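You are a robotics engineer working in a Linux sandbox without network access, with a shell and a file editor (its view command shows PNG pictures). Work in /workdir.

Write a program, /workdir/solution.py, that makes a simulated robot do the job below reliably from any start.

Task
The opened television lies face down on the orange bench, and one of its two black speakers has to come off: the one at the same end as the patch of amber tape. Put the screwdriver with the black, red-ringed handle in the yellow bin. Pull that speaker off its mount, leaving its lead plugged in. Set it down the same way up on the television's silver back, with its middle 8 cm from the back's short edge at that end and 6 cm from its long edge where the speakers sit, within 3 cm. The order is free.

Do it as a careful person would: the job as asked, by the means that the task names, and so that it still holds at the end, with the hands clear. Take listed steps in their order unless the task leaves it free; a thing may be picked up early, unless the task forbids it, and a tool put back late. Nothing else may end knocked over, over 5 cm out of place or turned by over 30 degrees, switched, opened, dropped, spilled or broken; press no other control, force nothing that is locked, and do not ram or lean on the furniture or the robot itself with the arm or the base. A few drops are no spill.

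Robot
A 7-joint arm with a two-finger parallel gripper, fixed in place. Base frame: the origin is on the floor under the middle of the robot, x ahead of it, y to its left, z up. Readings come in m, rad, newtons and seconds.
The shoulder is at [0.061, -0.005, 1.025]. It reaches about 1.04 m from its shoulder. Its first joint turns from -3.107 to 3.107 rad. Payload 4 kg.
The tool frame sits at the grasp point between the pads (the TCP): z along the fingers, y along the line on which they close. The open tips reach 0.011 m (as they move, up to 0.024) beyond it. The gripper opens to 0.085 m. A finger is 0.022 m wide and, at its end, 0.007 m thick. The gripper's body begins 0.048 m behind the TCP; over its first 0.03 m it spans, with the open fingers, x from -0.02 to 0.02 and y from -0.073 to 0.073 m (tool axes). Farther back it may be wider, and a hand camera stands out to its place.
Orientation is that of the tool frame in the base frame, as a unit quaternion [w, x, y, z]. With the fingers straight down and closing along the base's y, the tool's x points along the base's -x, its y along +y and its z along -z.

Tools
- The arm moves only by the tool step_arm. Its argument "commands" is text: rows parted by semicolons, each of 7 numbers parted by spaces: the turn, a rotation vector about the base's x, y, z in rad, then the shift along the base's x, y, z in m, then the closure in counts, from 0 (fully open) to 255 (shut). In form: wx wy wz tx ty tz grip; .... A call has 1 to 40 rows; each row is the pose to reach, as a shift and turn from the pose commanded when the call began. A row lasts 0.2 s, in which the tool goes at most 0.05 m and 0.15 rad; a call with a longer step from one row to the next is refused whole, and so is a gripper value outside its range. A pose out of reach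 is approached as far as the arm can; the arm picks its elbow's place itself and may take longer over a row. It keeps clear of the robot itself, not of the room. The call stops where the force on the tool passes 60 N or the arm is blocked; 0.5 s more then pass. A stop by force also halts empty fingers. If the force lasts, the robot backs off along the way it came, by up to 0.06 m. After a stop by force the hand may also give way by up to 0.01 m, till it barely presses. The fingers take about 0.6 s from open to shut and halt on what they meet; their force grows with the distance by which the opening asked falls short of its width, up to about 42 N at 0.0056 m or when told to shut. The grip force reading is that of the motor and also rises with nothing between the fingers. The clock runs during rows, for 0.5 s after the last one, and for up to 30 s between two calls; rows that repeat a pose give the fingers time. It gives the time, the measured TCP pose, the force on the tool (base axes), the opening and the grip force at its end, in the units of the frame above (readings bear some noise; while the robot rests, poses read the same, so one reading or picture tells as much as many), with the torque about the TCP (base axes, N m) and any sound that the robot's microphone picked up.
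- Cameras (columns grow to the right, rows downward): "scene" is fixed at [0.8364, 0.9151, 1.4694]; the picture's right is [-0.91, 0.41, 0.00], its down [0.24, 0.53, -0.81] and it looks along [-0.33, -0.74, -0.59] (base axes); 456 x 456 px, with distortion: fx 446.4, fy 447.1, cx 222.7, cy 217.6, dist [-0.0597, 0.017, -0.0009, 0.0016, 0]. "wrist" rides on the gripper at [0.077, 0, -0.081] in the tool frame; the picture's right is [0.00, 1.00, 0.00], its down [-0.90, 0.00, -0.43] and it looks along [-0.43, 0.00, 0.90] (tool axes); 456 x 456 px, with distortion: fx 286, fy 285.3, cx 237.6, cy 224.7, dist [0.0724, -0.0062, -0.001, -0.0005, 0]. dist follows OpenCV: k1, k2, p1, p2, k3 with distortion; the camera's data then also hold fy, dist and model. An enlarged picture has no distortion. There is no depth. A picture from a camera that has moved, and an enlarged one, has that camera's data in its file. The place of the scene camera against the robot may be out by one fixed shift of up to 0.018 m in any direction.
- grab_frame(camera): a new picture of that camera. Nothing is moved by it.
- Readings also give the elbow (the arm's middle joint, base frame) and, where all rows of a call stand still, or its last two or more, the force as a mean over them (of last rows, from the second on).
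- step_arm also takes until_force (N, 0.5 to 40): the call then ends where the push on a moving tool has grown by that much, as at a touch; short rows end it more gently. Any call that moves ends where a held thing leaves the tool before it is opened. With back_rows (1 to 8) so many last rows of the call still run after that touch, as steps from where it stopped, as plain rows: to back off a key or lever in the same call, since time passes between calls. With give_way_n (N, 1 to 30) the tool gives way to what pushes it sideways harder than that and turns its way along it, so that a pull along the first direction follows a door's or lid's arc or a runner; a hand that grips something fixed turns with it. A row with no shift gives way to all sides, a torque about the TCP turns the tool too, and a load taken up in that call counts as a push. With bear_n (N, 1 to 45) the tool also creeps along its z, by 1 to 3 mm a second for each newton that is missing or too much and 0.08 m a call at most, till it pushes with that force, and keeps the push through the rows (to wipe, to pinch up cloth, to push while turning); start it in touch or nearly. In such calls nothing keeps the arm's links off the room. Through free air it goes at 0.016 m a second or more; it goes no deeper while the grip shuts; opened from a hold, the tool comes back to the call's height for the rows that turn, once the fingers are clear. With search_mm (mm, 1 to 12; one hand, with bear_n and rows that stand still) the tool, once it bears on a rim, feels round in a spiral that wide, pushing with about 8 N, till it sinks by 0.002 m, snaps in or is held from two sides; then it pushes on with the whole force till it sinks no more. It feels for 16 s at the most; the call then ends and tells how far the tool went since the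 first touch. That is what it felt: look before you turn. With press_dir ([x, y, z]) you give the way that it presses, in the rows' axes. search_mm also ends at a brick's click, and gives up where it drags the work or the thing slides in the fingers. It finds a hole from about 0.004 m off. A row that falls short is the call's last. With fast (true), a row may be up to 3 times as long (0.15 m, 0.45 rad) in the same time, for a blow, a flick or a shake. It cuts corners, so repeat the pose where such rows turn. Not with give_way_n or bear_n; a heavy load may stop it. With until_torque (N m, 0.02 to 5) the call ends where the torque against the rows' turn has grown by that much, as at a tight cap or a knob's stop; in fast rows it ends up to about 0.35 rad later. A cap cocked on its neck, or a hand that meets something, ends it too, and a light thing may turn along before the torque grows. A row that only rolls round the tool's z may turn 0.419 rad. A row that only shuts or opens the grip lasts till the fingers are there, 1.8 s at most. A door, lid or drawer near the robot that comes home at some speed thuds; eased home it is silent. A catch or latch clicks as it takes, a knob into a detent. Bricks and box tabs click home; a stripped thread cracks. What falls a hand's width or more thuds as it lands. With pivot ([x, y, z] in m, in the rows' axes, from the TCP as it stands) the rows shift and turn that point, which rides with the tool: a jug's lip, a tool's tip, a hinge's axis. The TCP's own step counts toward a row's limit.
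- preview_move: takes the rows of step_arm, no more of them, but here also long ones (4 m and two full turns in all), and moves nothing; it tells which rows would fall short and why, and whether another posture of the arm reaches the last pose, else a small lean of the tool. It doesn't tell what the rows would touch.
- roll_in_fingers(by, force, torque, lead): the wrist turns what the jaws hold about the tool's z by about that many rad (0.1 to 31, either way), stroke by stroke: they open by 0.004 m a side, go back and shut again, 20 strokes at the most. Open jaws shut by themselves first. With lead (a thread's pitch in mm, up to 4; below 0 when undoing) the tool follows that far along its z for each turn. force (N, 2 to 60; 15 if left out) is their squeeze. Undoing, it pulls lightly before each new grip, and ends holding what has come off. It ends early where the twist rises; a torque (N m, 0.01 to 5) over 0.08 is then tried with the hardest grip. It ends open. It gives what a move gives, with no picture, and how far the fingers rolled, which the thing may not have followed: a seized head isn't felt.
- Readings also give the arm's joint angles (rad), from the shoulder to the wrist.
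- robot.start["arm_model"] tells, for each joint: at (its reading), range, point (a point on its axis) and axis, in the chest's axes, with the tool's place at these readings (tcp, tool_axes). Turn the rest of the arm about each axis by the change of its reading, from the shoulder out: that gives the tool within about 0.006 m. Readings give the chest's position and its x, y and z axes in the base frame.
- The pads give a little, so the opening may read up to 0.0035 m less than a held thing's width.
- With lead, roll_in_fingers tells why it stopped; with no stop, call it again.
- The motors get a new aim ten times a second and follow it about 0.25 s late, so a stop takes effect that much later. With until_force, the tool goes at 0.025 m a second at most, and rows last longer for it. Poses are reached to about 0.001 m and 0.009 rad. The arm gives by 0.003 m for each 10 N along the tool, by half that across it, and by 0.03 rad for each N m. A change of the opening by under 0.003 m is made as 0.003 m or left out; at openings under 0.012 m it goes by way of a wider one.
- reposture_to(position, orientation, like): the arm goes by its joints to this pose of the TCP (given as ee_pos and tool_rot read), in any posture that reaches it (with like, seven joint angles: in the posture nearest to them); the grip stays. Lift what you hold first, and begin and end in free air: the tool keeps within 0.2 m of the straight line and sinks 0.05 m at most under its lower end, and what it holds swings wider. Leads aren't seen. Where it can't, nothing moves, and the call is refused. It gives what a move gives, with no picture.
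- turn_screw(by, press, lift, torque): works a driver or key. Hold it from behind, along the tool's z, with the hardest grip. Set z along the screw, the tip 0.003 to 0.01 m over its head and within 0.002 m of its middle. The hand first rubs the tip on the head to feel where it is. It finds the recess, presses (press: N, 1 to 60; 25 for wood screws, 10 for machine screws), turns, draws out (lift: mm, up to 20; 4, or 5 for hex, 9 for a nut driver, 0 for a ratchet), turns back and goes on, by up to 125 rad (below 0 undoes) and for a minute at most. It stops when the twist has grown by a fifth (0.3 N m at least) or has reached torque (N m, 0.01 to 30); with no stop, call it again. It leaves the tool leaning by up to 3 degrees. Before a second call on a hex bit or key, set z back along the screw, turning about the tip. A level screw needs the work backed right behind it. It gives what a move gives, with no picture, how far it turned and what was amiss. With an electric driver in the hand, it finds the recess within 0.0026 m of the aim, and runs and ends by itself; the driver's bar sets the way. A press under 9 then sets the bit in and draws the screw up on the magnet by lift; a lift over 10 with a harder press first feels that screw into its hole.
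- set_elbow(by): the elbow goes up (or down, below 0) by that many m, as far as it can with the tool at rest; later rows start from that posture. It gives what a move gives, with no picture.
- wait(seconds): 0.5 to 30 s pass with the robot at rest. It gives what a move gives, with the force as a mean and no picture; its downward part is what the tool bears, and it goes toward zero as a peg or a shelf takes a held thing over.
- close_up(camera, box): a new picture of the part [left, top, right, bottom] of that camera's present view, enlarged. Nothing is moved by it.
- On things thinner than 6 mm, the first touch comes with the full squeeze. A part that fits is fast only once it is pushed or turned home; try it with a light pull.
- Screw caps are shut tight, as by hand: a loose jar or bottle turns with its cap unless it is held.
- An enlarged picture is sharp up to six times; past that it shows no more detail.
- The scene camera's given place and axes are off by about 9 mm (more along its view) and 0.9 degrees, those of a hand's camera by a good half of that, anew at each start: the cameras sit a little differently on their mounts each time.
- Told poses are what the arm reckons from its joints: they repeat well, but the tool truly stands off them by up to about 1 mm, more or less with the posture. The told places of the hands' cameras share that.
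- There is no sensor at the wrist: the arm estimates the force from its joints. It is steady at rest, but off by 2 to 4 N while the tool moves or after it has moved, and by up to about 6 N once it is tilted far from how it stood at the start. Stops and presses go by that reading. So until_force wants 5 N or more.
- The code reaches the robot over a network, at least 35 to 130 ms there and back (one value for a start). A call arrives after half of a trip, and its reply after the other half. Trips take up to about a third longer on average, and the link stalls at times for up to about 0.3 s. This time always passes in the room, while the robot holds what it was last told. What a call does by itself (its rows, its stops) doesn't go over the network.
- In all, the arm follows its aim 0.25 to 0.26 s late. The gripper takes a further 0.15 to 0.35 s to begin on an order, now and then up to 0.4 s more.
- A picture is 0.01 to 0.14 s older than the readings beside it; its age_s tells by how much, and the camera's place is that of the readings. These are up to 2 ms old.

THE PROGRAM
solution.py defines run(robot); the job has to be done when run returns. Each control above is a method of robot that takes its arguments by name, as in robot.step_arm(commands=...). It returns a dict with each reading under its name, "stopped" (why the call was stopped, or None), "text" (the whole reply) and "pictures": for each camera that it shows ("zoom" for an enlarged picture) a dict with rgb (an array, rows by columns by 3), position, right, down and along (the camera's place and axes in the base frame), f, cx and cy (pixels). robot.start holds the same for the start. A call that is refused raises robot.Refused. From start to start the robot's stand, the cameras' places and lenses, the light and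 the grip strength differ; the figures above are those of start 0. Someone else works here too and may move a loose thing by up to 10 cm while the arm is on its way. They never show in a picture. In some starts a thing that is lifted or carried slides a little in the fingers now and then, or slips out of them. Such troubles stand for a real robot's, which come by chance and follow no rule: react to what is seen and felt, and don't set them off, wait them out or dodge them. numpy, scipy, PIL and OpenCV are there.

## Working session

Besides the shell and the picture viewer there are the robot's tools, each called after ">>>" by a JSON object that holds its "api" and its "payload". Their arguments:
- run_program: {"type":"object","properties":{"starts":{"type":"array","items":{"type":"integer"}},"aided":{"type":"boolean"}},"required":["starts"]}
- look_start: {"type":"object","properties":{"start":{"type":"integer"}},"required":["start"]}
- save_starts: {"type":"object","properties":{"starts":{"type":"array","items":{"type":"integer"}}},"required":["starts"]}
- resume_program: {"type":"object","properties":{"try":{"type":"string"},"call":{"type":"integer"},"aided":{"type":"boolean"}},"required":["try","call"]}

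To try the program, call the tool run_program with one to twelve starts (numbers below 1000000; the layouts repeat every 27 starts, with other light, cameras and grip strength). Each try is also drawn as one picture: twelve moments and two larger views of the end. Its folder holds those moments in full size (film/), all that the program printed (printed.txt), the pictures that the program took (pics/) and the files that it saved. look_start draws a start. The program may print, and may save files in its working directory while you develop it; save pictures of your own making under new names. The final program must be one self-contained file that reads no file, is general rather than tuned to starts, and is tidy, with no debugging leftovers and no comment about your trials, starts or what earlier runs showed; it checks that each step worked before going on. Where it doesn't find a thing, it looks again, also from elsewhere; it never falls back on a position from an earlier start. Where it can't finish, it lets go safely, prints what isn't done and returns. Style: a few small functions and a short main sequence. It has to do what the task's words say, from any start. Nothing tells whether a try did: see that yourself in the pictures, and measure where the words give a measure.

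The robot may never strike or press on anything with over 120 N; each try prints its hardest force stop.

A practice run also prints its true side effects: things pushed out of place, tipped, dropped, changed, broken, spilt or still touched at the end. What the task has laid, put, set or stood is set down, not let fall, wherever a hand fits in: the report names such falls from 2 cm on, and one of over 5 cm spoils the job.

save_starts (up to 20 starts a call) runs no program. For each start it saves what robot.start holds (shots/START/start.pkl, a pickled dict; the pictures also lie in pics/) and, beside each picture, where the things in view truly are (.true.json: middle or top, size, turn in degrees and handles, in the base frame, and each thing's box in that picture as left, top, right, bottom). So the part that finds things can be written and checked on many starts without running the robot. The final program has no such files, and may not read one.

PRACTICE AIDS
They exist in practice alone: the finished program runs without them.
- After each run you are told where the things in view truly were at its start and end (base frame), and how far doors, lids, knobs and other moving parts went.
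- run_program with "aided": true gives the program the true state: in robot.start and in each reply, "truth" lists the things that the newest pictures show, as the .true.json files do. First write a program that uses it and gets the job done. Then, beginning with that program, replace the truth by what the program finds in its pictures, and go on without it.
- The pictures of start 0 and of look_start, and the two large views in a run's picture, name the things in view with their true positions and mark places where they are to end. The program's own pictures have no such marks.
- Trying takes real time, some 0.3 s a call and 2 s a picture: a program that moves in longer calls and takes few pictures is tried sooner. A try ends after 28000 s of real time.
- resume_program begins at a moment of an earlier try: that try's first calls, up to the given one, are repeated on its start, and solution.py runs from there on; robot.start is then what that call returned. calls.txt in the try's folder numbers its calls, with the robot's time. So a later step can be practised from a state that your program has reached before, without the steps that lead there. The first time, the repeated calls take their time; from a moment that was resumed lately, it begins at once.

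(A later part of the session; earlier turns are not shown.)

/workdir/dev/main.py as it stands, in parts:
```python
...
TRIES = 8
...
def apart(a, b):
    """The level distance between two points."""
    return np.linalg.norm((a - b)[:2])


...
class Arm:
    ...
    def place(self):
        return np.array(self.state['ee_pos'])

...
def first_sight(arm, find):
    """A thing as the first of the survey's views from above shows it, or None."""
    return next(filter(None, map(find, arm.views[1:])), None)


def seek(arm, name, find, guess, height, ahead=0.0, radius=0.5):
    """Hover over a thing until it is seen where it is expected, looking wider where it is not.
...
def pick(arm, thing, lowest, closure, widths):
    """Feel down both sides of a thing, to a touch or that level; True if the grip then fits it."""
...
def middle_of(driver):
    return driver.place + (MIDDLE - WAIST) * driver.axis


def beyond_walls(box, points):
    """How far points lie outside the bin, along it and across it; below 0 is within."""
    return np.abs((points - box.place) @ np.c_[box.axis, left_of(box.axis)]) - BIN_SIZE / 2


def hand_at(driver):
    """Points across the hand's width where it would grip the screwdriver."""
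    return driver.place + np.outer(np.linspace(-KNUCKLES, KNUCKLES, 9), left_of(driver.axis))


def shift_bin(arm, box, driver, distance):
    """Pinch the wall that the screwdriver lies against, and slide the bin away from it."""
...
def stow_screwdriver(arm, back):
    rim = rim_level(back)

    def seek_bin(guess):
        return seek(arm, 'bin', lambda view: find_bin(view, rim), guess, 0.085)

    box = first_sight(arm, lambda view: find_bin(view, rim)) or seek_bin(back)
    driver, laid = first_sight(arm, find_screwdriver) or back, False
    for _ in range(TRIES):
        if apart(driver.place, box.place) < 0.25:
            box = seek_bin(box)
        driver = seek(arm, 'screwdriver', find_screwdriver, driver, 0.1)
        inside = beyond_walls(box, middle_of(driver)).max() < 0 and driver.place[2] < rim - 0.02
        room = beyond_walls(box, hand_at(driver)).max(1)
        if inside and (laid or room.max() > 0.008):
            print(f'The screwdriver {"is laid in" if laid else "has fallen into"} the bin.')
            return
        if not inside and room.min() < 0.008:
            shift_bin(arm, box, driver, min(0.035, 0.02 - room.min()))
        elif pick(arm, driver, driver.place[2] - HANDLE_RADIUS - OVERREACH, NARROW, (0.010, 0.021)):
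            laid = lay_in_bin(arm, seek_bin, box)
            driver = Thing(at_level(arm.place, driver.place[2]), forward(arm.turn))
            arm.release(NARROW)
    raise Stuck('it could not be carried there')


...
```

```bash
cd /workdir; ls runs | tail -20; cat runs/022_start45/log.txt | cut -c1-220; cat runs/022_start45/printed.txt
```

```text
016_start45
016_start46
016_start47
016_start48
017_start44
018_start43
019_start41
019_start43
019_start44
019_start45
019_start46
019_start48
020_start43
021_start43
022_start42
022_start45
022_start47
022_start49
022_start50
022_start51
1 look
2 t=6.7 p=[0.4698, -0.1499, 1.1998] F=[0.9, 0.4, -0.2] gap=0.0853 q7=0.36  
3 t=8.0 p=[0.4698, -0.1498, 1.2001] F=[-0.6, -0.9, -0.7] gap=0.0853 q7=0.469  
4 look
5 t=10.2 p=[0.4706, 0.0997, 1.2001] F=[0.2, -1.0, -1.1] gap=0.0853 q7=-0.325  
6 look
7 t=12.6 p=[0.4698, 0.3503, 1.1996] F=[-0.5, -0.6, 1.6] gap=0.0853 q7=-0.962  
8 look
9 t=16.0 p=[0.47, 0.3, 1.151] F=[0.7, -1.6, 0.3] gap=0.0853 q7=0.541  
10 look
   find_back (array([0.5366, 0.3504, 0.804 ]), -84.5, '')
   find_bin (array([ 0.5185, -0.2317,  0.861 ]), 90.2, '')
   find_screwdriver (array([0.5019, 0.1412, 0.8142]), -148.6, '')
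11 t=22.4 p=[0.5017, 0.1406, 0.914] F=[0.5, 1.2, 0.6] gap=0.0853 q7=-0.058  
12 look
   find_screwdriver (array([0.4988, 0.142 , 0.8075]), -149.6, '')
13 t=24.2 p=[0.5017, 0.1408, 0.9142] F=[0.5, 1.1, 0.6] gap=0.032 q7=-0.058  ['mean force: [0.49, 1.19, 0.59]']
14 t=25.1 p=[0.4991, 0.1421, 0.9151] F=[1.1, 0.7, -0.6] gap=0.032 q7=-0.068  
15 t=26.4 p=[0.4985, 0.1418, 0.8622] F=[-0.1, -0.6, 2.4] gap=0.032 q7=-0.108  
16 t=30.2 p=[0.4988, 0.1425, 0.8223] F=[-0.4, -0.3, 3.1] gap=0.032 q7=-0.147 UF ["stopped in row 16: the force on the tool changed by as much as was asked; the commanded pose now lies on the row's line, as far along as t
17 t=31.2 p=[0.4989, 0.1425, 0.8235] F=[-0.2, -0.3, 0.3] gap=0.032 q7=-0.14  
18 t=32.5 p=[0.4989, 0.1426, 0.8237] F=[-0.1, -0.3, 0.4] gap=0.0136 q7=-0.14  ['mean force: [-0.14, -0.31, 0.36]']
   pick True
19 t=34.2 p=[0.4992, 0.1429, 0.9155] F=[0.9, -0.1, -0.8] gap=0.0136 q7=-0.065  
DROP sd 5 11
20 t=37.5 p=[0.5142, -0.1578, 0.9398] F=[1.1, 0.2, 0.8] gap=0.0 q7=1.333  ['mean force: [1.13, 0.17, 0.76]']
   lay_in_bin False
21 t=39.0 p=[0.5142, -0.1578, 0.9398] F=[1.2, 0.1, 0.8] gap=0.032 q7=1.333  ['mean force: [1.16, 0.13, 0.78]']
22 t=40.2 p=[0.5184, -0.2319, 0.946] F=[-0.4, 1.8, 0.0] gap=0.032 q7=1.651  
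23 look
   find_bin (array([ 0.5194, -0.2322,  0.861 ]), 90.2, '')
24 t=41.6 p=[0.5141, -0.1569, 0.9148] F=[-0.5, -1.0, 0.1] gap=0.032 q7=1.48  
25 look
   find_screwdriver (array([ 0.5287, -0.0791,  0.7943]), -137.4, '')
26 t=43.8 p=[0.5294, -0.0793, 0.9153] F=[0.1, -2.2, 0.5] gap=0.032 q7=0.618  
27 look
   find_screwdriver (array([ 0.5265, -0.0807,  0.7866]), -135.3, '')
28 t=44.8 p=[0.5292, -0.0795, 0.9151] F=[0.1, -2.2, 0.5] gap=0.032 q7=0.62  ['mean force: [0.05, -2.19, 0.46]']
29 t=45.8 p=[0.5261, -0.0804, 0.9153] F=[0.4, -1.5, 1.3] gap=0.032 q7=0.648  
30 t=47.3 p=[0.5267, -0.0815, 0.8414] F=[-1.1, 0.5, -0.2] gap=0.032 q7=0.583  
31 t=50.8 p=[0.5261, -0.0808, 0.8032] F=[-0.7, -0.5, 2.9] gap=0.032 q7=0.552 UF ["stopped in row 15: the force on the tool changed by as much as was asked; the commanded pose now lies on the row's line, as far along as t
32 t=51.7 p=[0.527, -0.0806, 0.8052] F=[-1.1, -1.0, 1.6] gap=0.032 q7=0.553  
33 t=53.0 p=[0.527, -0.0805, 0.8052] F=[-0.9, -0.5, 2.1] gap=0.0133 q7=0.545  ['mean force: [-0.95, -0.65, 1.96]']
   pick True
34 t=55.0 p=[0.5265, -0.0803, 0.9156] F=[-0.6, 0.1, -1.3] gap=0.0133 q7=0.649  
35 t=57.1 p=[0.519, -0.2329, 0.9454] F=[1.4, 1.0, 0.7] gap=0.0133 q7=1.667  
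36 look
   find_bin (array([ 0.4843, -0.2707,  0.861 ]), 90.5, '')
37 t=58.3 p=[0.4841, -0.2702, 0.9457] F=[0.6, -0.1, 0.4] gap=0.0133 q7=1.749  
38 look
   find_bin (array([ 0.4824, -0.2812,  0.861 ]), 90.0, '')
   find_screwdriver (array([ 0.4868, -0.2695,  0.9321]), -86.7, '')
39 t=59.4 p=[0.4824, -0.2668, 0.9145] F=[1.3, -1.4, 0.2] gap=0.0133 q7=1.723  
40 t=66.8 p=[0.4833, -0.2672, 0.8078] F=[-0.7, -0.1, 2.8] gap=0.0133 q7=1.634 UF ["stopped in row 35: the force on the tool changed by as much as was asked; the commanded pose now lies on the row's line, as far along as 
   lay_in_bin True
41 t=68.2 p=[0.4833, -0.2673, 0.8078] F=[-0.6, -0.2, 2.6] gap=0.032 q7=1.634  ['mean force: [-0.61, -0.2, 2.68]']
42 t=70.1 p=[0.483, -0.2671, 0.9148] F=[0.1, -0.8, -0.3] gap=0.032 q7=1.73  
43 t=71.3 p=[0.5196, -0.2315, 0.9455] F=[-0.6, -0.7, 0.0] gap=0.032 q7=1.669  
44 look
   find_bin (array([ 0.4839, -0.27  ,  0.861 ]), 90.0, '')
45 t=72.5 p=[0.4839, -0.2704, 0.9457] F=[0.5, -1.0, -0.1] gap=0.032 q7=1.772  
46 look
   find_bin (array([ 0.4825, -0.2815,  0.861 ]), 90.1, '')
47 t=73.5 p=[0.4828, -0.2677, 0.9162] F=[0.6, -1.0, 0.5] gap=0.032 q7=1.74  
48 look
   find_screwdriver (array([ 0.4832, -0.2679,  0.789 ]), -90.0, '')
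49 t=76.5 p=[0.4047, 0.1485, 0.9687] F=[-0.4, -0.2, -0.8] gap=0.032 q7=0.904  
50 look
   find_speaker (array([0.3992, 0.2058, 0.829 ]), -85.0, '')
   find_screwdriver None
51 t=78.7 p=[0.4047, 0.1484, 0.9687] F=[-0.5, 0.2, -1.1] gap=0.0422 q7=0.904  ['mean force: [-0.5, 0.19, -1.13]']
52 t=79.9 p=[0.3988, 0.206, 0.9147] F=[0.5, -0.5, 0.8] gap=0.0422 q7=0.677  
53 t=81.2 p=[0.3996, 0.206, 0.8677] F=[-0.7, -1.0, 1.0] gap=0.0422 q7=0.611  
54 t=85.4 p=[0.3988, 0.2054, 0.8228] F=[-1.0, -0.9, 1.7] gap=0.0422 q7=0.531 UF ["stopped in row 18: the force on the tool changed by as much as was asked; the commanded pose now lies on the row's line, as far along as t
55 t=86.4 p=[0.3992, 0.2055, 0.8238] F=[0.1, -1.0, -0.9] gap=0.0422 q7=0.534  
56 t=87.7 p=[0.3996, 0.2058, 0.8246] F=[2.0, 0.4, -0.1] gap=0.0224 q7=0.539  ['mean force: [1.08, -0.36, -0.04]']
   pick True
57 t=90.2 p=[0.399, 0.2057, 0.8403] F=[0.3, -0.9, -1.7] gap=0.0224 q7=0.569 UF ['heard: pop']
58 t=93.2 p=[0.3999, 0.2058, 0.8608] F=[0.4, -0.6, -2.8] gap=0.0224 q7=0.606 UF 
59 t=94.3 p=[0.4161, 0.2071, 0.8601] F=[-0.6, 0.9, 0.8] gap=0.0224 q7=0.623  
   pull_off True
60 t=100.1 p=[0.4559, 0.1441, 0.8607] F=[-0.3, 0.5, -1.0] gap=0.0224 q7=0.803 UF 
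61 t=103.7 p=[0.4555, 0.1452, 0.8229] F=[-0.1, -0.4, 2.3] gap=0.0224 q7=0.757 UF ["stopped in row 16: the force on the tool changed by as much as was asked; the commanded pose now lies on the row's line, as far along as 
   set_down True
62 t=105.1 p=[0.4558, 0.144, 0.8223] F=[0.6, -0.1, 0.7] gap=0.0411 q7=0.759  ['mean force: [0.18, 0.05, 1.34]']
63 t=106.8 p=[0.4566, 0.1443, 0.9155] F=[-0.7, -0.1, 0.0] gap=0.0411 q7=0.888  
64 t=108.0 p=[0.4602, 0.0889, 0.9687] F=[0.1, -0.4, 0.3] gap=0.0411 q7=1.077  
65 look
   find_speaker (array([0.4553, 0.1463, 0.829 ]), -83.0, '')
The screwdriver is laid in the bin.
The speaker stands 8 mm from its place.
```

```bash
cd /workdir; for s in 47 49 50; do echo ==== $s; grep -v '^[0-9]* look' runs/022_start$s/log.txt | cut -c1-110 | sed -n '8,70p'; done
```

```text
==== 47
   find_screwdriver (array([0.6032, 0.1397, 0.8161]), -147.7, '')
11 t=23.0 p=[0.604, 0.1401, 0.9146] F=[0.5, -1.1, 1.8] gap=0.0851 q7=0.04  
   find_screwdriver (array([0.6004, 0.1426, 0.8062]), -149.3, '')
13 t=24.8 p=[0.6039, 0.1403, 0.9151] F=[0.5, -1.2, 1.8] gap=0.0317 q7=0.04  ['mean force: [0.49, -1.18, 1.81]'
14 t=25.7 p=[0.6002, 0.1419, 0.9112] F=[0.5, -0.5, 1.7] gap=0.0317 q7=0.012  
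15 t=27.1 p=[0.6001, 0.1427, 0.8608] F=[0.8, -0.4, 1.1] gap=0.0317 q7=-0.012  
16 t=30.9 p=[0.6018, 0.143, 0.8231] F=[1.3, -0.9, 3.2] gap=0.0317 q7=-0.024 UF ["stopped in row 16: the force 
17 t=31.8 p=[0.6011, 0.1431, 0.8248] F=[0.9, -0.7, 1.6] gap=0.0317 q7=-0.023  
18 t=33.2 p=[0.6011, 0.143, 0.8246] F=[0.9, -0.8, 1.6] gap=0.0135 q7=-0.023  ['mean force: [0.9, -0.72, 1.6]']
   pick True
19 t=35.0 p=[0.6005, 0.1431, 0.9113] F=[0.0, -0.7, 0.1] gap=0.0135 q7=0.024  
DROP sd 4 11
20 t=38.1 p=[0.6126, -0.1192, 0.9324] F=[0.4, -1.8, 1.7] gap=0.0 q7=1.145  ['mean force: [0.31, -1.7, 1.59]']
   lay_in_bin False
21 t=39.5 p=[0.6126, -0.1192, 0.9324] F=[0.4, -1.8, 1.7] gap=0.032 q7=1.145  ['mean force: [0.41, -1.78, 1.68]
22 t=40.9 p=[0.6174, -0.2307, 0.9417] F=[0.3, 0.7, 1.5] gap=0.032 q7=1.642  
   find_bin (array([ 0.6205, -0.2316,  0.857 ]), 89.9, '')
24 t=42.4 p=[0.613, -0.1186, 0.9114] F=[0.6, 0.2, 0.3] gap=0.032 q7=1.396  
   find_screwdriver None
26 t=43.9 p=[0.6132, -0.1192, 1.0266] F=[1.1, -0.3, 1.6] gap=0.032 q7=1.485  
   find_screwdriver (array([ 0.6164, -0.0436,  0.7876]), -105.9, '')
28 t=45.6 p=[0.6158, -0.0432, 0.9105] F=[2.0, -0.2, 1.4] gap=0.032 q7=1.016  
   find_screwdriver (array([ 0.6155, -0.0456,  0.7856]), -106.4, '')
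30 t=46.7 p=[0.616, -0.0434, 0.9109] F=[2.0, -0.2, 1.4] gap=0.032 q7=1.018  ['mean force: [2.0, -0.22, 1.44]']
31 t=47.7 p=[0.6154, -0.0464, 0.9107] F=[0.6, 0.0, 1.2] gap=0.032 q7=1.007  
32 t=49.3 p=[0.616, -0.0451, 0.8406] F=[1.5, -0.3, 2.0] gap=0.032 q7=0.972  
33 t=52.9 p=[0.6161, -0.0462, 0.8037] F=[0.6, -1.2, 2.3] gap=0.032 q7=0.96 UF ["stopped in row 15: the force o
34 t=53.9 p=[0.6154, -0.0452, 0.8051] F=[1.1, -0.6, 1.3] gap=0.032 q7=0.949  
35 t=55.3 p=[0.6154, -0.0454, 0.8052] F=[0.2, -0.5, 1.5] gap=0.0132 q7=0.951  ['mean force: [0.34, -0.4, 1.51]
   pick True
36 t=57.3 p=[0.6154, -0.0457, 0.9115] F=[0.5, 0.0, 0.0] gap=0.0132 q7=1.023  
37 t=59.1 p=[0.6196, -0.2316, 0.9414] F=[0.6, 0.0, -0.1] gap=0.0132 q7=1.655  
   find_bin None
39 t=60.8 p=[0.6211, -0.2316, 1.0627] F=[0.5, -0.1, 0.6] gap=0.0132 q7=1.756  
   find_bin (array([ 0.5946, -0.2795,  0.857 ]), 88.3, '')
41 t=62.5 p=[0.5946, -0.2789, 0.9415] F=[1.0, 0.1, 2.8] gap=0.0132 q7=1.71  
   find_bin (array([ 0.5931, -0.2891,  0.857 ]), 87.6, '')
   find_screwdriver (array([ 0.5978, -0.2776,  0.9275]), -88.5, '')
43 t=63.6 p=[0.5936, -0.2759, 0.9116] F=[0.7, 0.4, 1.6] gap=0.0132 q7=1.682  
44 t=70.9 p=[0.5941, -0.2759, 0.8082] F=[1.0, -0.2, 2.3] gap=0.0132 q7=1.613 UF ["stopped in row 34: the force
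   lay_in_bin True
45 t=72.5 p=[0.5941, -0.2758, 0.8082] F=[1.0, 0.0, 1.8] gap=0.032 q7=1.613  ['mean force: [1.0, -0.04, 1.83]']
46 t=74.5 p=[0.5937, -0.2757, 0.9112] F=[-0.5, -0.3, 0.7] gap=0.032 q7=1.682  
47 t=75.7 p=[0.6207, -0.2321, 0.9413] F=[0.6, -0.2, 0.9] gap=0.032 q7=1.66  
   find_bin (array([ 0.5946, -0.2742,  0.857 ]), 88.0, '')
49 t=77.0 p=[0.5939, -0.2738, 0.9425] F=[0.7, 0.2, 1.3] gap=0.032 q7=1.712  
   find_bin (array([ 0.5935, -0.2881,  0.857 ]), 87.9, '')
51 t=78.0 p=[0.5945, -0.2881, 0.9414] F=[0.6, 0.7, 2.0] gap=0.032 q7=1.735  
   find_bin (array([ 0.5934, -0.2903,  0.857 ]), 87.9, '')
53 t=79.1 p=[0.5938, -0.2762, 0.9109] F=[-0.1, -1.2, 1.4] gap=0.032 q7=1.67  
   find_screwdriver (array([ 0.5946, -0.277 ,  0.7874]), -92.5, '')
55 t=82.4 p=[0.5084, 0.1495, 0.9654] F=[-0.1, -0.5, 1.3] gap=0.032 q7=0.965  
   find_speaker (array([0.5015, 0.2065, 0.825 ]), -85.0, '')
   find_screwdriver None
57 t=84.8 p=[0.5085, 0.1491, 0.9652] F=[-0.1, -0.5, 1.3] gap=0.0419 q7=0.965  ['mean force: [-0.08, -0.51, 1.2
58 t=86.0 p=[0.5014, 0.2072, 0.911] F=[-0.1, -1.1, 1.2] gap=0.0419 q7=0.794  
59 t=87.4 p=[0.5018, 0.2056, 0.8639] F=[0.0, 0.4, 1.3] gap=0.0419 q7=0.756  
60 t=91.5 p=[0.5024, 0.207, 0.823] F=[-0.4, 0.1, 2.9] gap=0.0419 q7=0.707 UF ["stopped in row 17: the force on
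61 t=92.5 p=[0.5017, 0.2065, 0.8242] F=[0.6, -0.3, 0.9] gap=0.0419 q7=0.724  
62 t=93.8 p=[0.5014, 0.2068, 0.825] F=[0.3, -0.7, 4.0] gap=0.0224 q7=0.724  ['mean force: [0.4, -0.61, 2.75]']
   pick True
63 t=96.4 p=[0.5006, 0.2067, 0.8404] F=[-0.7, -1.1, -0.1] gap=0.0224 q7=0.74 UF ['heard: pop']
64 t=99.4 p=[0.5021, 0.2067, 0.861] F=[1.4, -0.9, 0.0] gap=0.0224 q7=0.754 UF 
==== 49
   find_screwdriver (array([0.5524, 0.1886, 0.8136]), -148.5, '')
11 t=23.8 p=[0.5517, 0.1892, 0.9137] F=[0.3, -0.4, 3.0] gap=0.0851 q7=-0.101  
   find_screwdriver (array([0.5484, 0.1939, 0.8029]), -149.7, '')
13 t=25.5 p=[0.5516, 0.1894, 0.914] F=[0.3, -0.4, 3.0] gap=0.0316 q7=-0.101  ['mean force: [0.39, -0.4, 2.94]'
14 t=26.5 p=[0.5489, 0.1934, 0.9063] F=[0.0, -0.4, 4.9] gap=0.0316 q7=-0.133  
15 t=27.9 p=[0.5481, 0.194, 0.8583] F=[0.8, 0.2, 2.7] gap=0.0316 q7=-0.175  
16 t=31.5 p=[0.5489, 0.1939, 0.8225] F=[-0.6, 0.2, 4.6] gap=0.0316 q7=-0.192 UF ["stopped in row 15: the force
17 t=32.5 p=[0.5485, 0.1936, 0.8237] F=[1.4, 0.0, 2.0] gap=0.0316 q7=-0.192  
18 t=33.9 p=[0.5484, 0.1937, 0.8237] F=[1.4, 0.3, 2.1] gap=0.0132 q7=-0.192  ['mean force: [1.36, 0.07, 2.1]']
   pick True
19 t=35.7 p=[0.5487, 0.1941, 0.9075] F=[0.4, -0.6, 1.0] gap=0.0132 q7=-0.136  
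DROP sd 8 11
20 t=39.8 p=[0.5706, -0.1785, 0.9376] F=[-0.6, 1.5, 1.8] gap=0.0 q7=1.51  ['mean force: [-0.7, 1.64, 1.81]']
   lay_in_bin False
21 t=41.2 p=[0.5706, -0.1785, 0.9376] F=[-0.8, 1.7, 1.7] gap=0.0319 q7=1.51  ['mean force: [-0.7, 1.66, 1.82]'
22 t=42.2 p=[0.5705, -0.1786, 0.9386] F=[-0.7, 0.1, 1.5] gap=0.0319 q7=1.51  
   find_bin (array([ 0.5696, -0.1793,  0.853 ]), 90.1, '')
24 t=43.3 p=[0.5711, -0.178, 0.9066] F=[1.2, -0.4, 1.9] gap=0.0319 q7=1.478  
   find_screwdriver (array([ 0.5685, -0.1443,  0.7866]), -121.7, '')
26 t=45.2 p=[0.5682, -0.1443, 0.9069] F=[-0.6, -0.8, 2.9] gap=0.0319 q7=0.934  
   find_screwdriver None
28 t=46.7 p=[0.5688, -0.1441, 1.0068] F=[-1.1, -0.2, 1.0] gap=0.0319 q7=0.995  
   find_screwdriver (array([ 0.5668, -0.1467,  0.7799]), -121.6, '')
30 t=47.8 p=[0.5685, -0.1445, 1.0071] F=[-1.3, -1.3, 1.0] gap=0.0319 q7=0.997  ['mean force: [-1.34, -1.34, 0.
31 t=49.2 p=[0.5667, -0.1464, 0.9068] F=[-3.0, -1.6, 3.0] gap=0.0319 q7=0.941  
32 t=50.8 p=[0.5671, -0.1467, 0.8351] F=[-0.8, -1.2, 4.0] gap=0.0319 q7=0.88  
33 t=54.0 p=[0.5669, -0.1475, 0.8055] F=[-1.3, 1.6, 4.0] gap=0.0319 q7=0.867 UF ["stopped in row 13: the force
34 t=55.0 p=[0.567, -0.1474, 0.8078] F=[-0.6, -0.2, 1.0] gap=0.0319 q7=0.864  
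35 t=56.3 p=[0.567, -0.1474, 0.8078] F=[-0.4, -0.7, 0.5] gap=0.0132 q7=0.864  ['mean force: [-0.49, -0.54, 0.8
   pick True
36 t=58.1 p=[0.5667, -0.1466, 0.9066] F=[1.1, -1.1, 2.0] gap=0.0132 q7=0.941  
37 t=59.9 p=[0.57, -0.1797, 0.9377] F=[-0.6, -0.1, 1.1] gap=0.0132 q7=1.51  
   find_bin (array([ 0.5693, -0.1794,  0.853 ]), 90.0, '')
   find_screwdriver (array([ 0.5712, -0.1767,  0.918 ]), -87.3, '')
39 t=61.0 p=[0.5686, -0.1674, 0.9075] F=[0.6, -0.7, 1.8] gap=0.0132 q7=1.456  
40 t=68.1 p=[0.5697, -0.1679, 0.8078] F=[0.6, 0.1, 4.0] gap=0.0132 q7=1.388 UF ["stopped in row 32: the force 
   lay_in_bin True
41 t=69.5 p=[0.5698, -0.1679, 0.8078] F=[0.4, -0.3, 3.8] gap=0.0319 q7=1.388  ['mean force: [0.48, 0.0, 3.78]'
42 t=71.3 p=[0.5687, -0.1676, 0.9072] F=[-2.6, -1.0, 0.3] gap=0.0319 q7=1.473  
43 t=72.3 p=[0.5697, -0.1792, 0.9383] F=[0.7, -0.2, -0.2] gap=0.0319 q7=1.52  
   find_bin (array([ 0.5696, -0.1794,  0.853 ]), 90.0, '')
45 t=73.4 p=[0.5696, -0.1679, 0.9067] F=[0.9, -1.8, 2.6] gap=0.0319 q7=1.477  
   find_screwdriver (array([ 0.5686, -0.1664,  0.783 ]), -89.4, '')
47 t=76.3 p=[0.4558, 0.201, 0.9609] F=[0.4, -1.9, 0.5] gap=0.0319 q7=0.785  
   find_speaker (array([0.45  , 0.2572, 0.821 ]), -85.0, '')
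   find_screwdriver None
49 t=78.6 p=[0.4561, 0.2006, 0.9609] F=[0.6, -2.1, 0.7] gap=0.042 q7=0.787  ['mean force: [0.56, -2.03, 0.58]'
50 t=79.8 p=[0.4501, 0.2575, 0.9061] F=[1.3, -0.7, 3.0] gap=0.042 q7=0.628  
51 t=81.2 p=[0.45, 0.2568, 0.8609] F=[0.8, 0.2, 3.5] gap=0.042 q7=0.565  
52 t=84.9 p=[0.4502, 0.2572, 0.8228] F=[-1.9, -0.7, 3.7] gap=0.042 q7=0.536 UF ["stopped in row 16: the force 
53 t=85.9 p=[0.45, 0.2574, 0.824] F=[-0.2, 0.9, 1.5] gap=0.042 q7=0.531  
54 t=87.3 p=[0.4504, 0.2573, 0.8247] F=[0.8, 0.0, 3.0] gap=0.0224 q7=0.531  ['mean force: [0.35, 0.37, 2.32]']
   pick True
55 t=89.9 p=[0.4497, 0.2575, 0.8395] F=[0.6, -0.8, -0.5] gap=0.0224 q7=0.557 UF ['heard: pop']
56 t=92.9 p=[0.4502, 0.2569, 0.8609] F=[-0.1, 0.1, -0.8] gap=0.0224 q7=0.581 UF 
57 t=94.1 p=[0.4669, 0.2587, 0.8613] F=[-0.3, 1.2, 1.2] gap=0.0224 q7=0.609  
   pull_off True
58 t=99.9 p=[0.5064, 0.1965, 0.8617] F=[-0.8, 1.3, 1.4] gap=0.0224 q7=0.756 UF 
59 t=103.6 p=[0.5072, 0.1968, 0.823] F=[0.4, -1.8, 2.9] gap=0.0224 q7=0.73 UF ["stopped in row 16: the force o
   set_down True
60 t=105.2 p=[0.5073, 0.1968, 0.8226] F=[0.8, -1.5, 2.9] gap=0.0412 q7=0.73  ['mean force: [0.66, -1.56, 3.11]
61 t=107.0 p=[0.507, 0.1971, 0.907] F=[2.0, 0.4, 0.3] gap=0.0412 q7=0.812  
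62 t=108.2 p=[0.512, 0.1415, 0.961] F=[0.2, 0.7, 1.5] gap=0.0412 q7=0.965  
==== 50
   find_screwdriver (array([0.5034, 0.1429, 0.8107]), -148.0, '')
11 t=26.1 p=[0.5033, 0.1427, 0.913] F=[0.5, -2.2, -1.1] gap=0.0852 q7=-0.045  
   find_screwdriver (array([0.5003, 0.1423, 0.8075]), -149.4, '')
13 t=28.1 p=[0.5032, 0.143, 0.9128] F=[0.2, -2.2, -1.1] gap=0.0319 q7=-0.044  ['mean force: [0.18, -2.24, -1.0
14 t=29.1 p=[0.5006, 0.1423, 0.913] F=[0.7, -2.0, -0.9] gap=0.0319 q7=-0.065  
15 t=30.5 p=[0.4996, 0.1424, 0.8626] F=[0.9, -0.1, 0.2] gap=0.0319 q7=-0.117  
16 t=34.4 p=[0.5003, 0.142, 0.8227] F=[0.4, -0.9, 1.9] gap=0.0319 q7=-0.147 UF ["stopped in row 16: the force 
17 t=35.4 p=[0.501, 0.1423, 0.8237] F=[1.1, -2.1, 0.0] gap=0.0319 q7=-0.152  
18 t=37.0 p=[0.5007, 0.1419, 0.8245] F=[0.5, -2.0, -0.5] gap=0.0137 q7=-0.15  ['mean force: [0.42, -2.03, -0.4
   pick True
19 t=38.9 p=[0.5007, 0.1419, 0.9133] F=[0.9, 0.0, -1.7] gap=0.0137 q7=-0.07  
DROP sd 7 11
20 t=42.7 p=[0.5213, -0.2315, 0.9437] F=[0.6, -0.4, -0.3] gap=0.0 q7=1.628  ['mean force: [0.71, -0.35, -0.33]
   lay_in_bin False
21 t=44.2 p=[0.5213, -0.2315, 0.9437] F=[0.7, -0.3, -0.4] gap=0.0319 q7=1.628  ['mean force: [0.71, -0.37, -0.
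22 t=45.2 p=[0.5216, -0.2311, 0.9437] F=[0.3, -0.9, -0.3] gap=0.0319 q7=1.628  
   find_bin (array([ 0.5223, -0.2304,  0.859 ]), 89.7, '')
24 t=46.4 p=[0.5216, -0.2309, 0.9126] F=[-1.2, -0.5, 0.3] gap=0.0319 q7=1.597  
   find_screwdriver (array([ 0.5457, -0.2301,  0.7901]), -123.7, '')
26 t=48.4 p=[0.5458, -0.2307, 0.9138] F=[-1.4, -0.3, -0.1] gap=0.0319 q7=1.101  
   find_screwdriver (array([ 0.5435, -0.2307,  0.7877]), -121.2, '')
28 t=49.6 p=[0.5456, -0.2308, 0.9139] F=[-1.4, -0.3, 0.0] gap=0.0319 q7=1.101  ['mean force: [-1.41, -0.25, -0
29 t=50.6 p=[0.5432, -0.2301, 0.9129] F=[0.4, -1.2, 0.5] gap=0.0319 q7=1.136  
30 t=52.2 p=[0.5438, -0.2308, 0.8422] F=[1.3, -0.4, 1.0] gap=0.0319 q7=1.096  
31 t=53.9 p=[0.544, -0.2307, 0.8357] F=[0.7, -0.3, 2.7] gap=0.0319 q7=1.091 UF ["stopped in row 5: the force o
32 t=54.9 p=[0.5441, -0.2307, 0.8377] F=[-0.4, 1.3, 0.1] gap=0.0319 q7=1.089  
33 t=56.5 p=[0.544, -0.2307, 0.8377] F=[-0.3, 1.1, 0.1] gap=0.0 q7=1.089  ['mean force: [-0.36, 1.28, 0.2]']
34 t=58.0 p=[0.544, -0.2307, 0.8377] F=[-0.5, 1.3, 0.2] gap=0.0319 q7=1.089  ['mean force: [-0.37, 1.3, 0.21]'
35 t=59.6 p=[0.5436, -0.2312, 0.913] F=[2.2, 0.6, 0.1] gap=0.0319 q7=1.154  
   pick False
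36 t=61.4 p=[0.5224, -0.2308, 0.9441] F=[1.1, -0.5, 1.1] gap=0.0319 q7=1.651  
   find_bin (array([ 0.5225, -0.2307,  0.859 ]), 89.7, '')
38 t=63.4 p=[0.5439, -0.2301, 0.9128] F=[-0.2, -0.4, 0.9] gap=0.0319 q7=1.147  
   find_screwdriver (array([ 0.5438, -0.2312,  0.7865]), -121.8, '')
40 t=64.6 p=[0.5437, -0.2302, 0.913] F=[0.0, -0.4, 0.9] gap=0.0319 q7=1.148  ['mean force: [-0.01, -0.41, 0.77
41 t=65.7 p=[0.5443, -0.2311, 0.9133] F=[-0.1, 0.3, -1.0] gap=0.0319 q7=1.133  
42 t=67.3 p=[0.5426, -0.2308, 0.8408] F=[1.5, 0.1, 1.5] gap=0.0319 q7=1.089  
43 t=69.0 p=[0.5442, -0.2309, 0.835] F=[1.3, -1.0, 0.6] gap=0.0319 q7=1.082 UF ["stopped in row 6: the force o
44 t=70.1 p=[0.5435, -0.2316, 0.8369] F=[1.3, -0.5, -0.7] gap=0.0319 q7=1.1  
45 t=71.6 p=[0.5434, -0.2316, 0.8368] F=[1.3, -0.3, -0.7] gap=0.0 q7=1.1  ['mean force: [1.3, -0.26, -0.75]']
46 t=73.2 p=[0.5434, -0.2316, 0.8368] F=[1.1, -0.3, -0.6] gap=0.0319 q7=1.1  ['mean force: [1.27, -0.25, -0.74
47 t=74.9 p=[0.5432, -0.2311, 0.9132] F=[1.0, -1.3, -0.3] gap=0.0319 q7=1.147  
   pick False
48 t=76.7 p=[0.5223, -0.2307, 0.9443] F=[1.3, -1.0, -0.7] gap=0.0319 q7=1.653  
   find_bin (array([ 0.5232, -0.2305,  0.859 ]), 89.8, '')
50 t=78.7 p=[0.5447, -0.2314, 0.9123] F=[0.3, -0.3, 0.1] gap=0.0319 q7=1.148  
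   find_screwdriver (array([ 0.5447, -0.2311,  0.7874]), -121.9, '')
52 t=79.9 p=[0.5445, -0.2314, 0.9124] F=[0.4, -0.2, 0.3] gap=0.0319 q7=1.148  ['mean force: [0.35, -0.32, 0.21
53 t=81.0 p=[0.5444, -0.2312, 0.9135] F=[1.0, -0.1, -1.4] gap=0.0319 q7=1.14  
54 t=82.6 p=[0.5444, -0.2306, 0.8421] F=[0.9, -0.9, -0.6] gap=0.0319 q7=1.091  
55 t=84.2 p=[0.5454, -0.2309, 0.8358] F=[0.4, -1.7, -0.6] gap=0.0319 q7=1.087 UF ["stopped in row 4: the force
56 t=85.2 p=[0.5443, -0.2306, 0.838] F=[1.1, -1.2, -0.8] gap=0.0319 q7=1.096  
57 t=86.8 p=[0.5444, -0.2305, 0.838] F=[1.0, -1.3, -0.9] gap=0.0 q7=1.096  ['mean force: [1.05, -1.31, -0.76]'
58 t=88.2 p=[0.5444, -0.2306, 0.838] F=[1.0, -1.4, -0.7] gap=0.0319 q7=1.096  ['mean force: [1.06, -1.29, -0.7
59 t=89.8 p=[0.5448, -0.2311, 0.913] F=[0.2, -0.2, -2.2] gap=0.0319 q7=1.148  
   pick False
60 t=91.7 p=[0.523, -0.2306, 0.9438] F=[0.4, -0.9, -1.4] gap=0.0319 q7=1.662  
   find_bin (array([ 0.5236, -0.2306,  0.859 ]), 89.8, '')
62 t=93.7 p=[0.545, -0.2309, 0.913] F=[-1.0, -1.4, 1.1] gap=0.0319 q7=1.148  
   find_screwdriver (array([ 0.5447, -0.2311,  0.7874]), -121.4, '')
64 t=94.9 p=[0.5449, -0.231, 0.9131] F=[-1.2, -1.1, 1.0] gap=0.0319 q7=1.15  ['mean force: [-1.22, -1.18, 1.02
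65 t=95.9 p=[0.5446, -0.231, 0.913] F=[-1.4, -1.2, 0.9] gap=0.0319 q7=1.148  
66 t=97.5 p=[0.5443, -0.2306, 0.8416] F=[0.2, -0.3, 0.9] gap=0.0319 q7=1.11  
```

```bash
cd /workdir; cp dev/main.py dev/main_v022.py; python3 - <<'EOF'
s=open('dev/main.py').read()
old=s[s.index("    driver, laid = first_sight(arm, find_screwdriver) or back, False"):s.index("        elif pick(arm, driver,")]
new='''    driver = first_sight(arm, find_screwdriver) or back
    laid = shifted = False
    for _ in range(TRIES):
        if apart(driver.place, box.place) < 0.25:
            box = seek_bin(box)
        driver = seek(arm, 'screwdriver', find_screwdriver, driver, 0.1)
        if beyond_walls(box, middle_of(driver)).max() < 0 and driver.place[2] < rim - 0.02:
            print(f'The screwdriver {"is laid in" if laid else "has fallen into"} the bin.')
            return
        room = beyond_walls(box, hand_at(driver)).max(1).min()
        if room < 0.008 and not shifted:
            shift_bin(arm, box, driver, min(0.035, 0.02 - room))
            shifted = True
'''
s=s.replace(old,new)
open('dev/main.py','w').write(s)
EOF
diff dev/main_v022.py dev/main.py; cp dev/main.py solution.py; python3 -c "import ast;ast.parse(open('solution.py').read())"; python3 -m pyflakes solution.py 2>&1 | head; awk 'length>100' solution.py | wc -l; md5sum solution.py
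```

```text
485c485,486
<     driver, laid = first_sight(arm, find_screwdriver) or back, False
---
>     driver = first_sight(arm, find_screwdriver) or back
>     laid = shifted = False
490,492c491
<         inside = beyond_walls(box, middle_of(driver)).max() < 0 and driver.place[2] < rim - 0.02
<         room = beyond_walls(box, hand_at(driver)).max(1)
<         if inside and (laid or room.max() > 0.008):
---
>         if beyond_walls(box, middle_of(driver)).max() < 0 and driver.place[2] < rim - 0.02:
495,496c494,497
<         if not inside and room.min() < 0.008:
<             shift_bin(arm, box, driver, min(0.035, 0.02 - room.min()))
---
>         room = beyond_walls(box, hand_at(driver)).max(1).min()
>         if room < 0.008 and not shifted:
>             shift_bin(arm, box, driver, min(0.035, 0.02 - room))
>             shifted = True
python3.13: No module named pyflakes
0
b25f682498e8777289286fa56947d72a  solution.py
```

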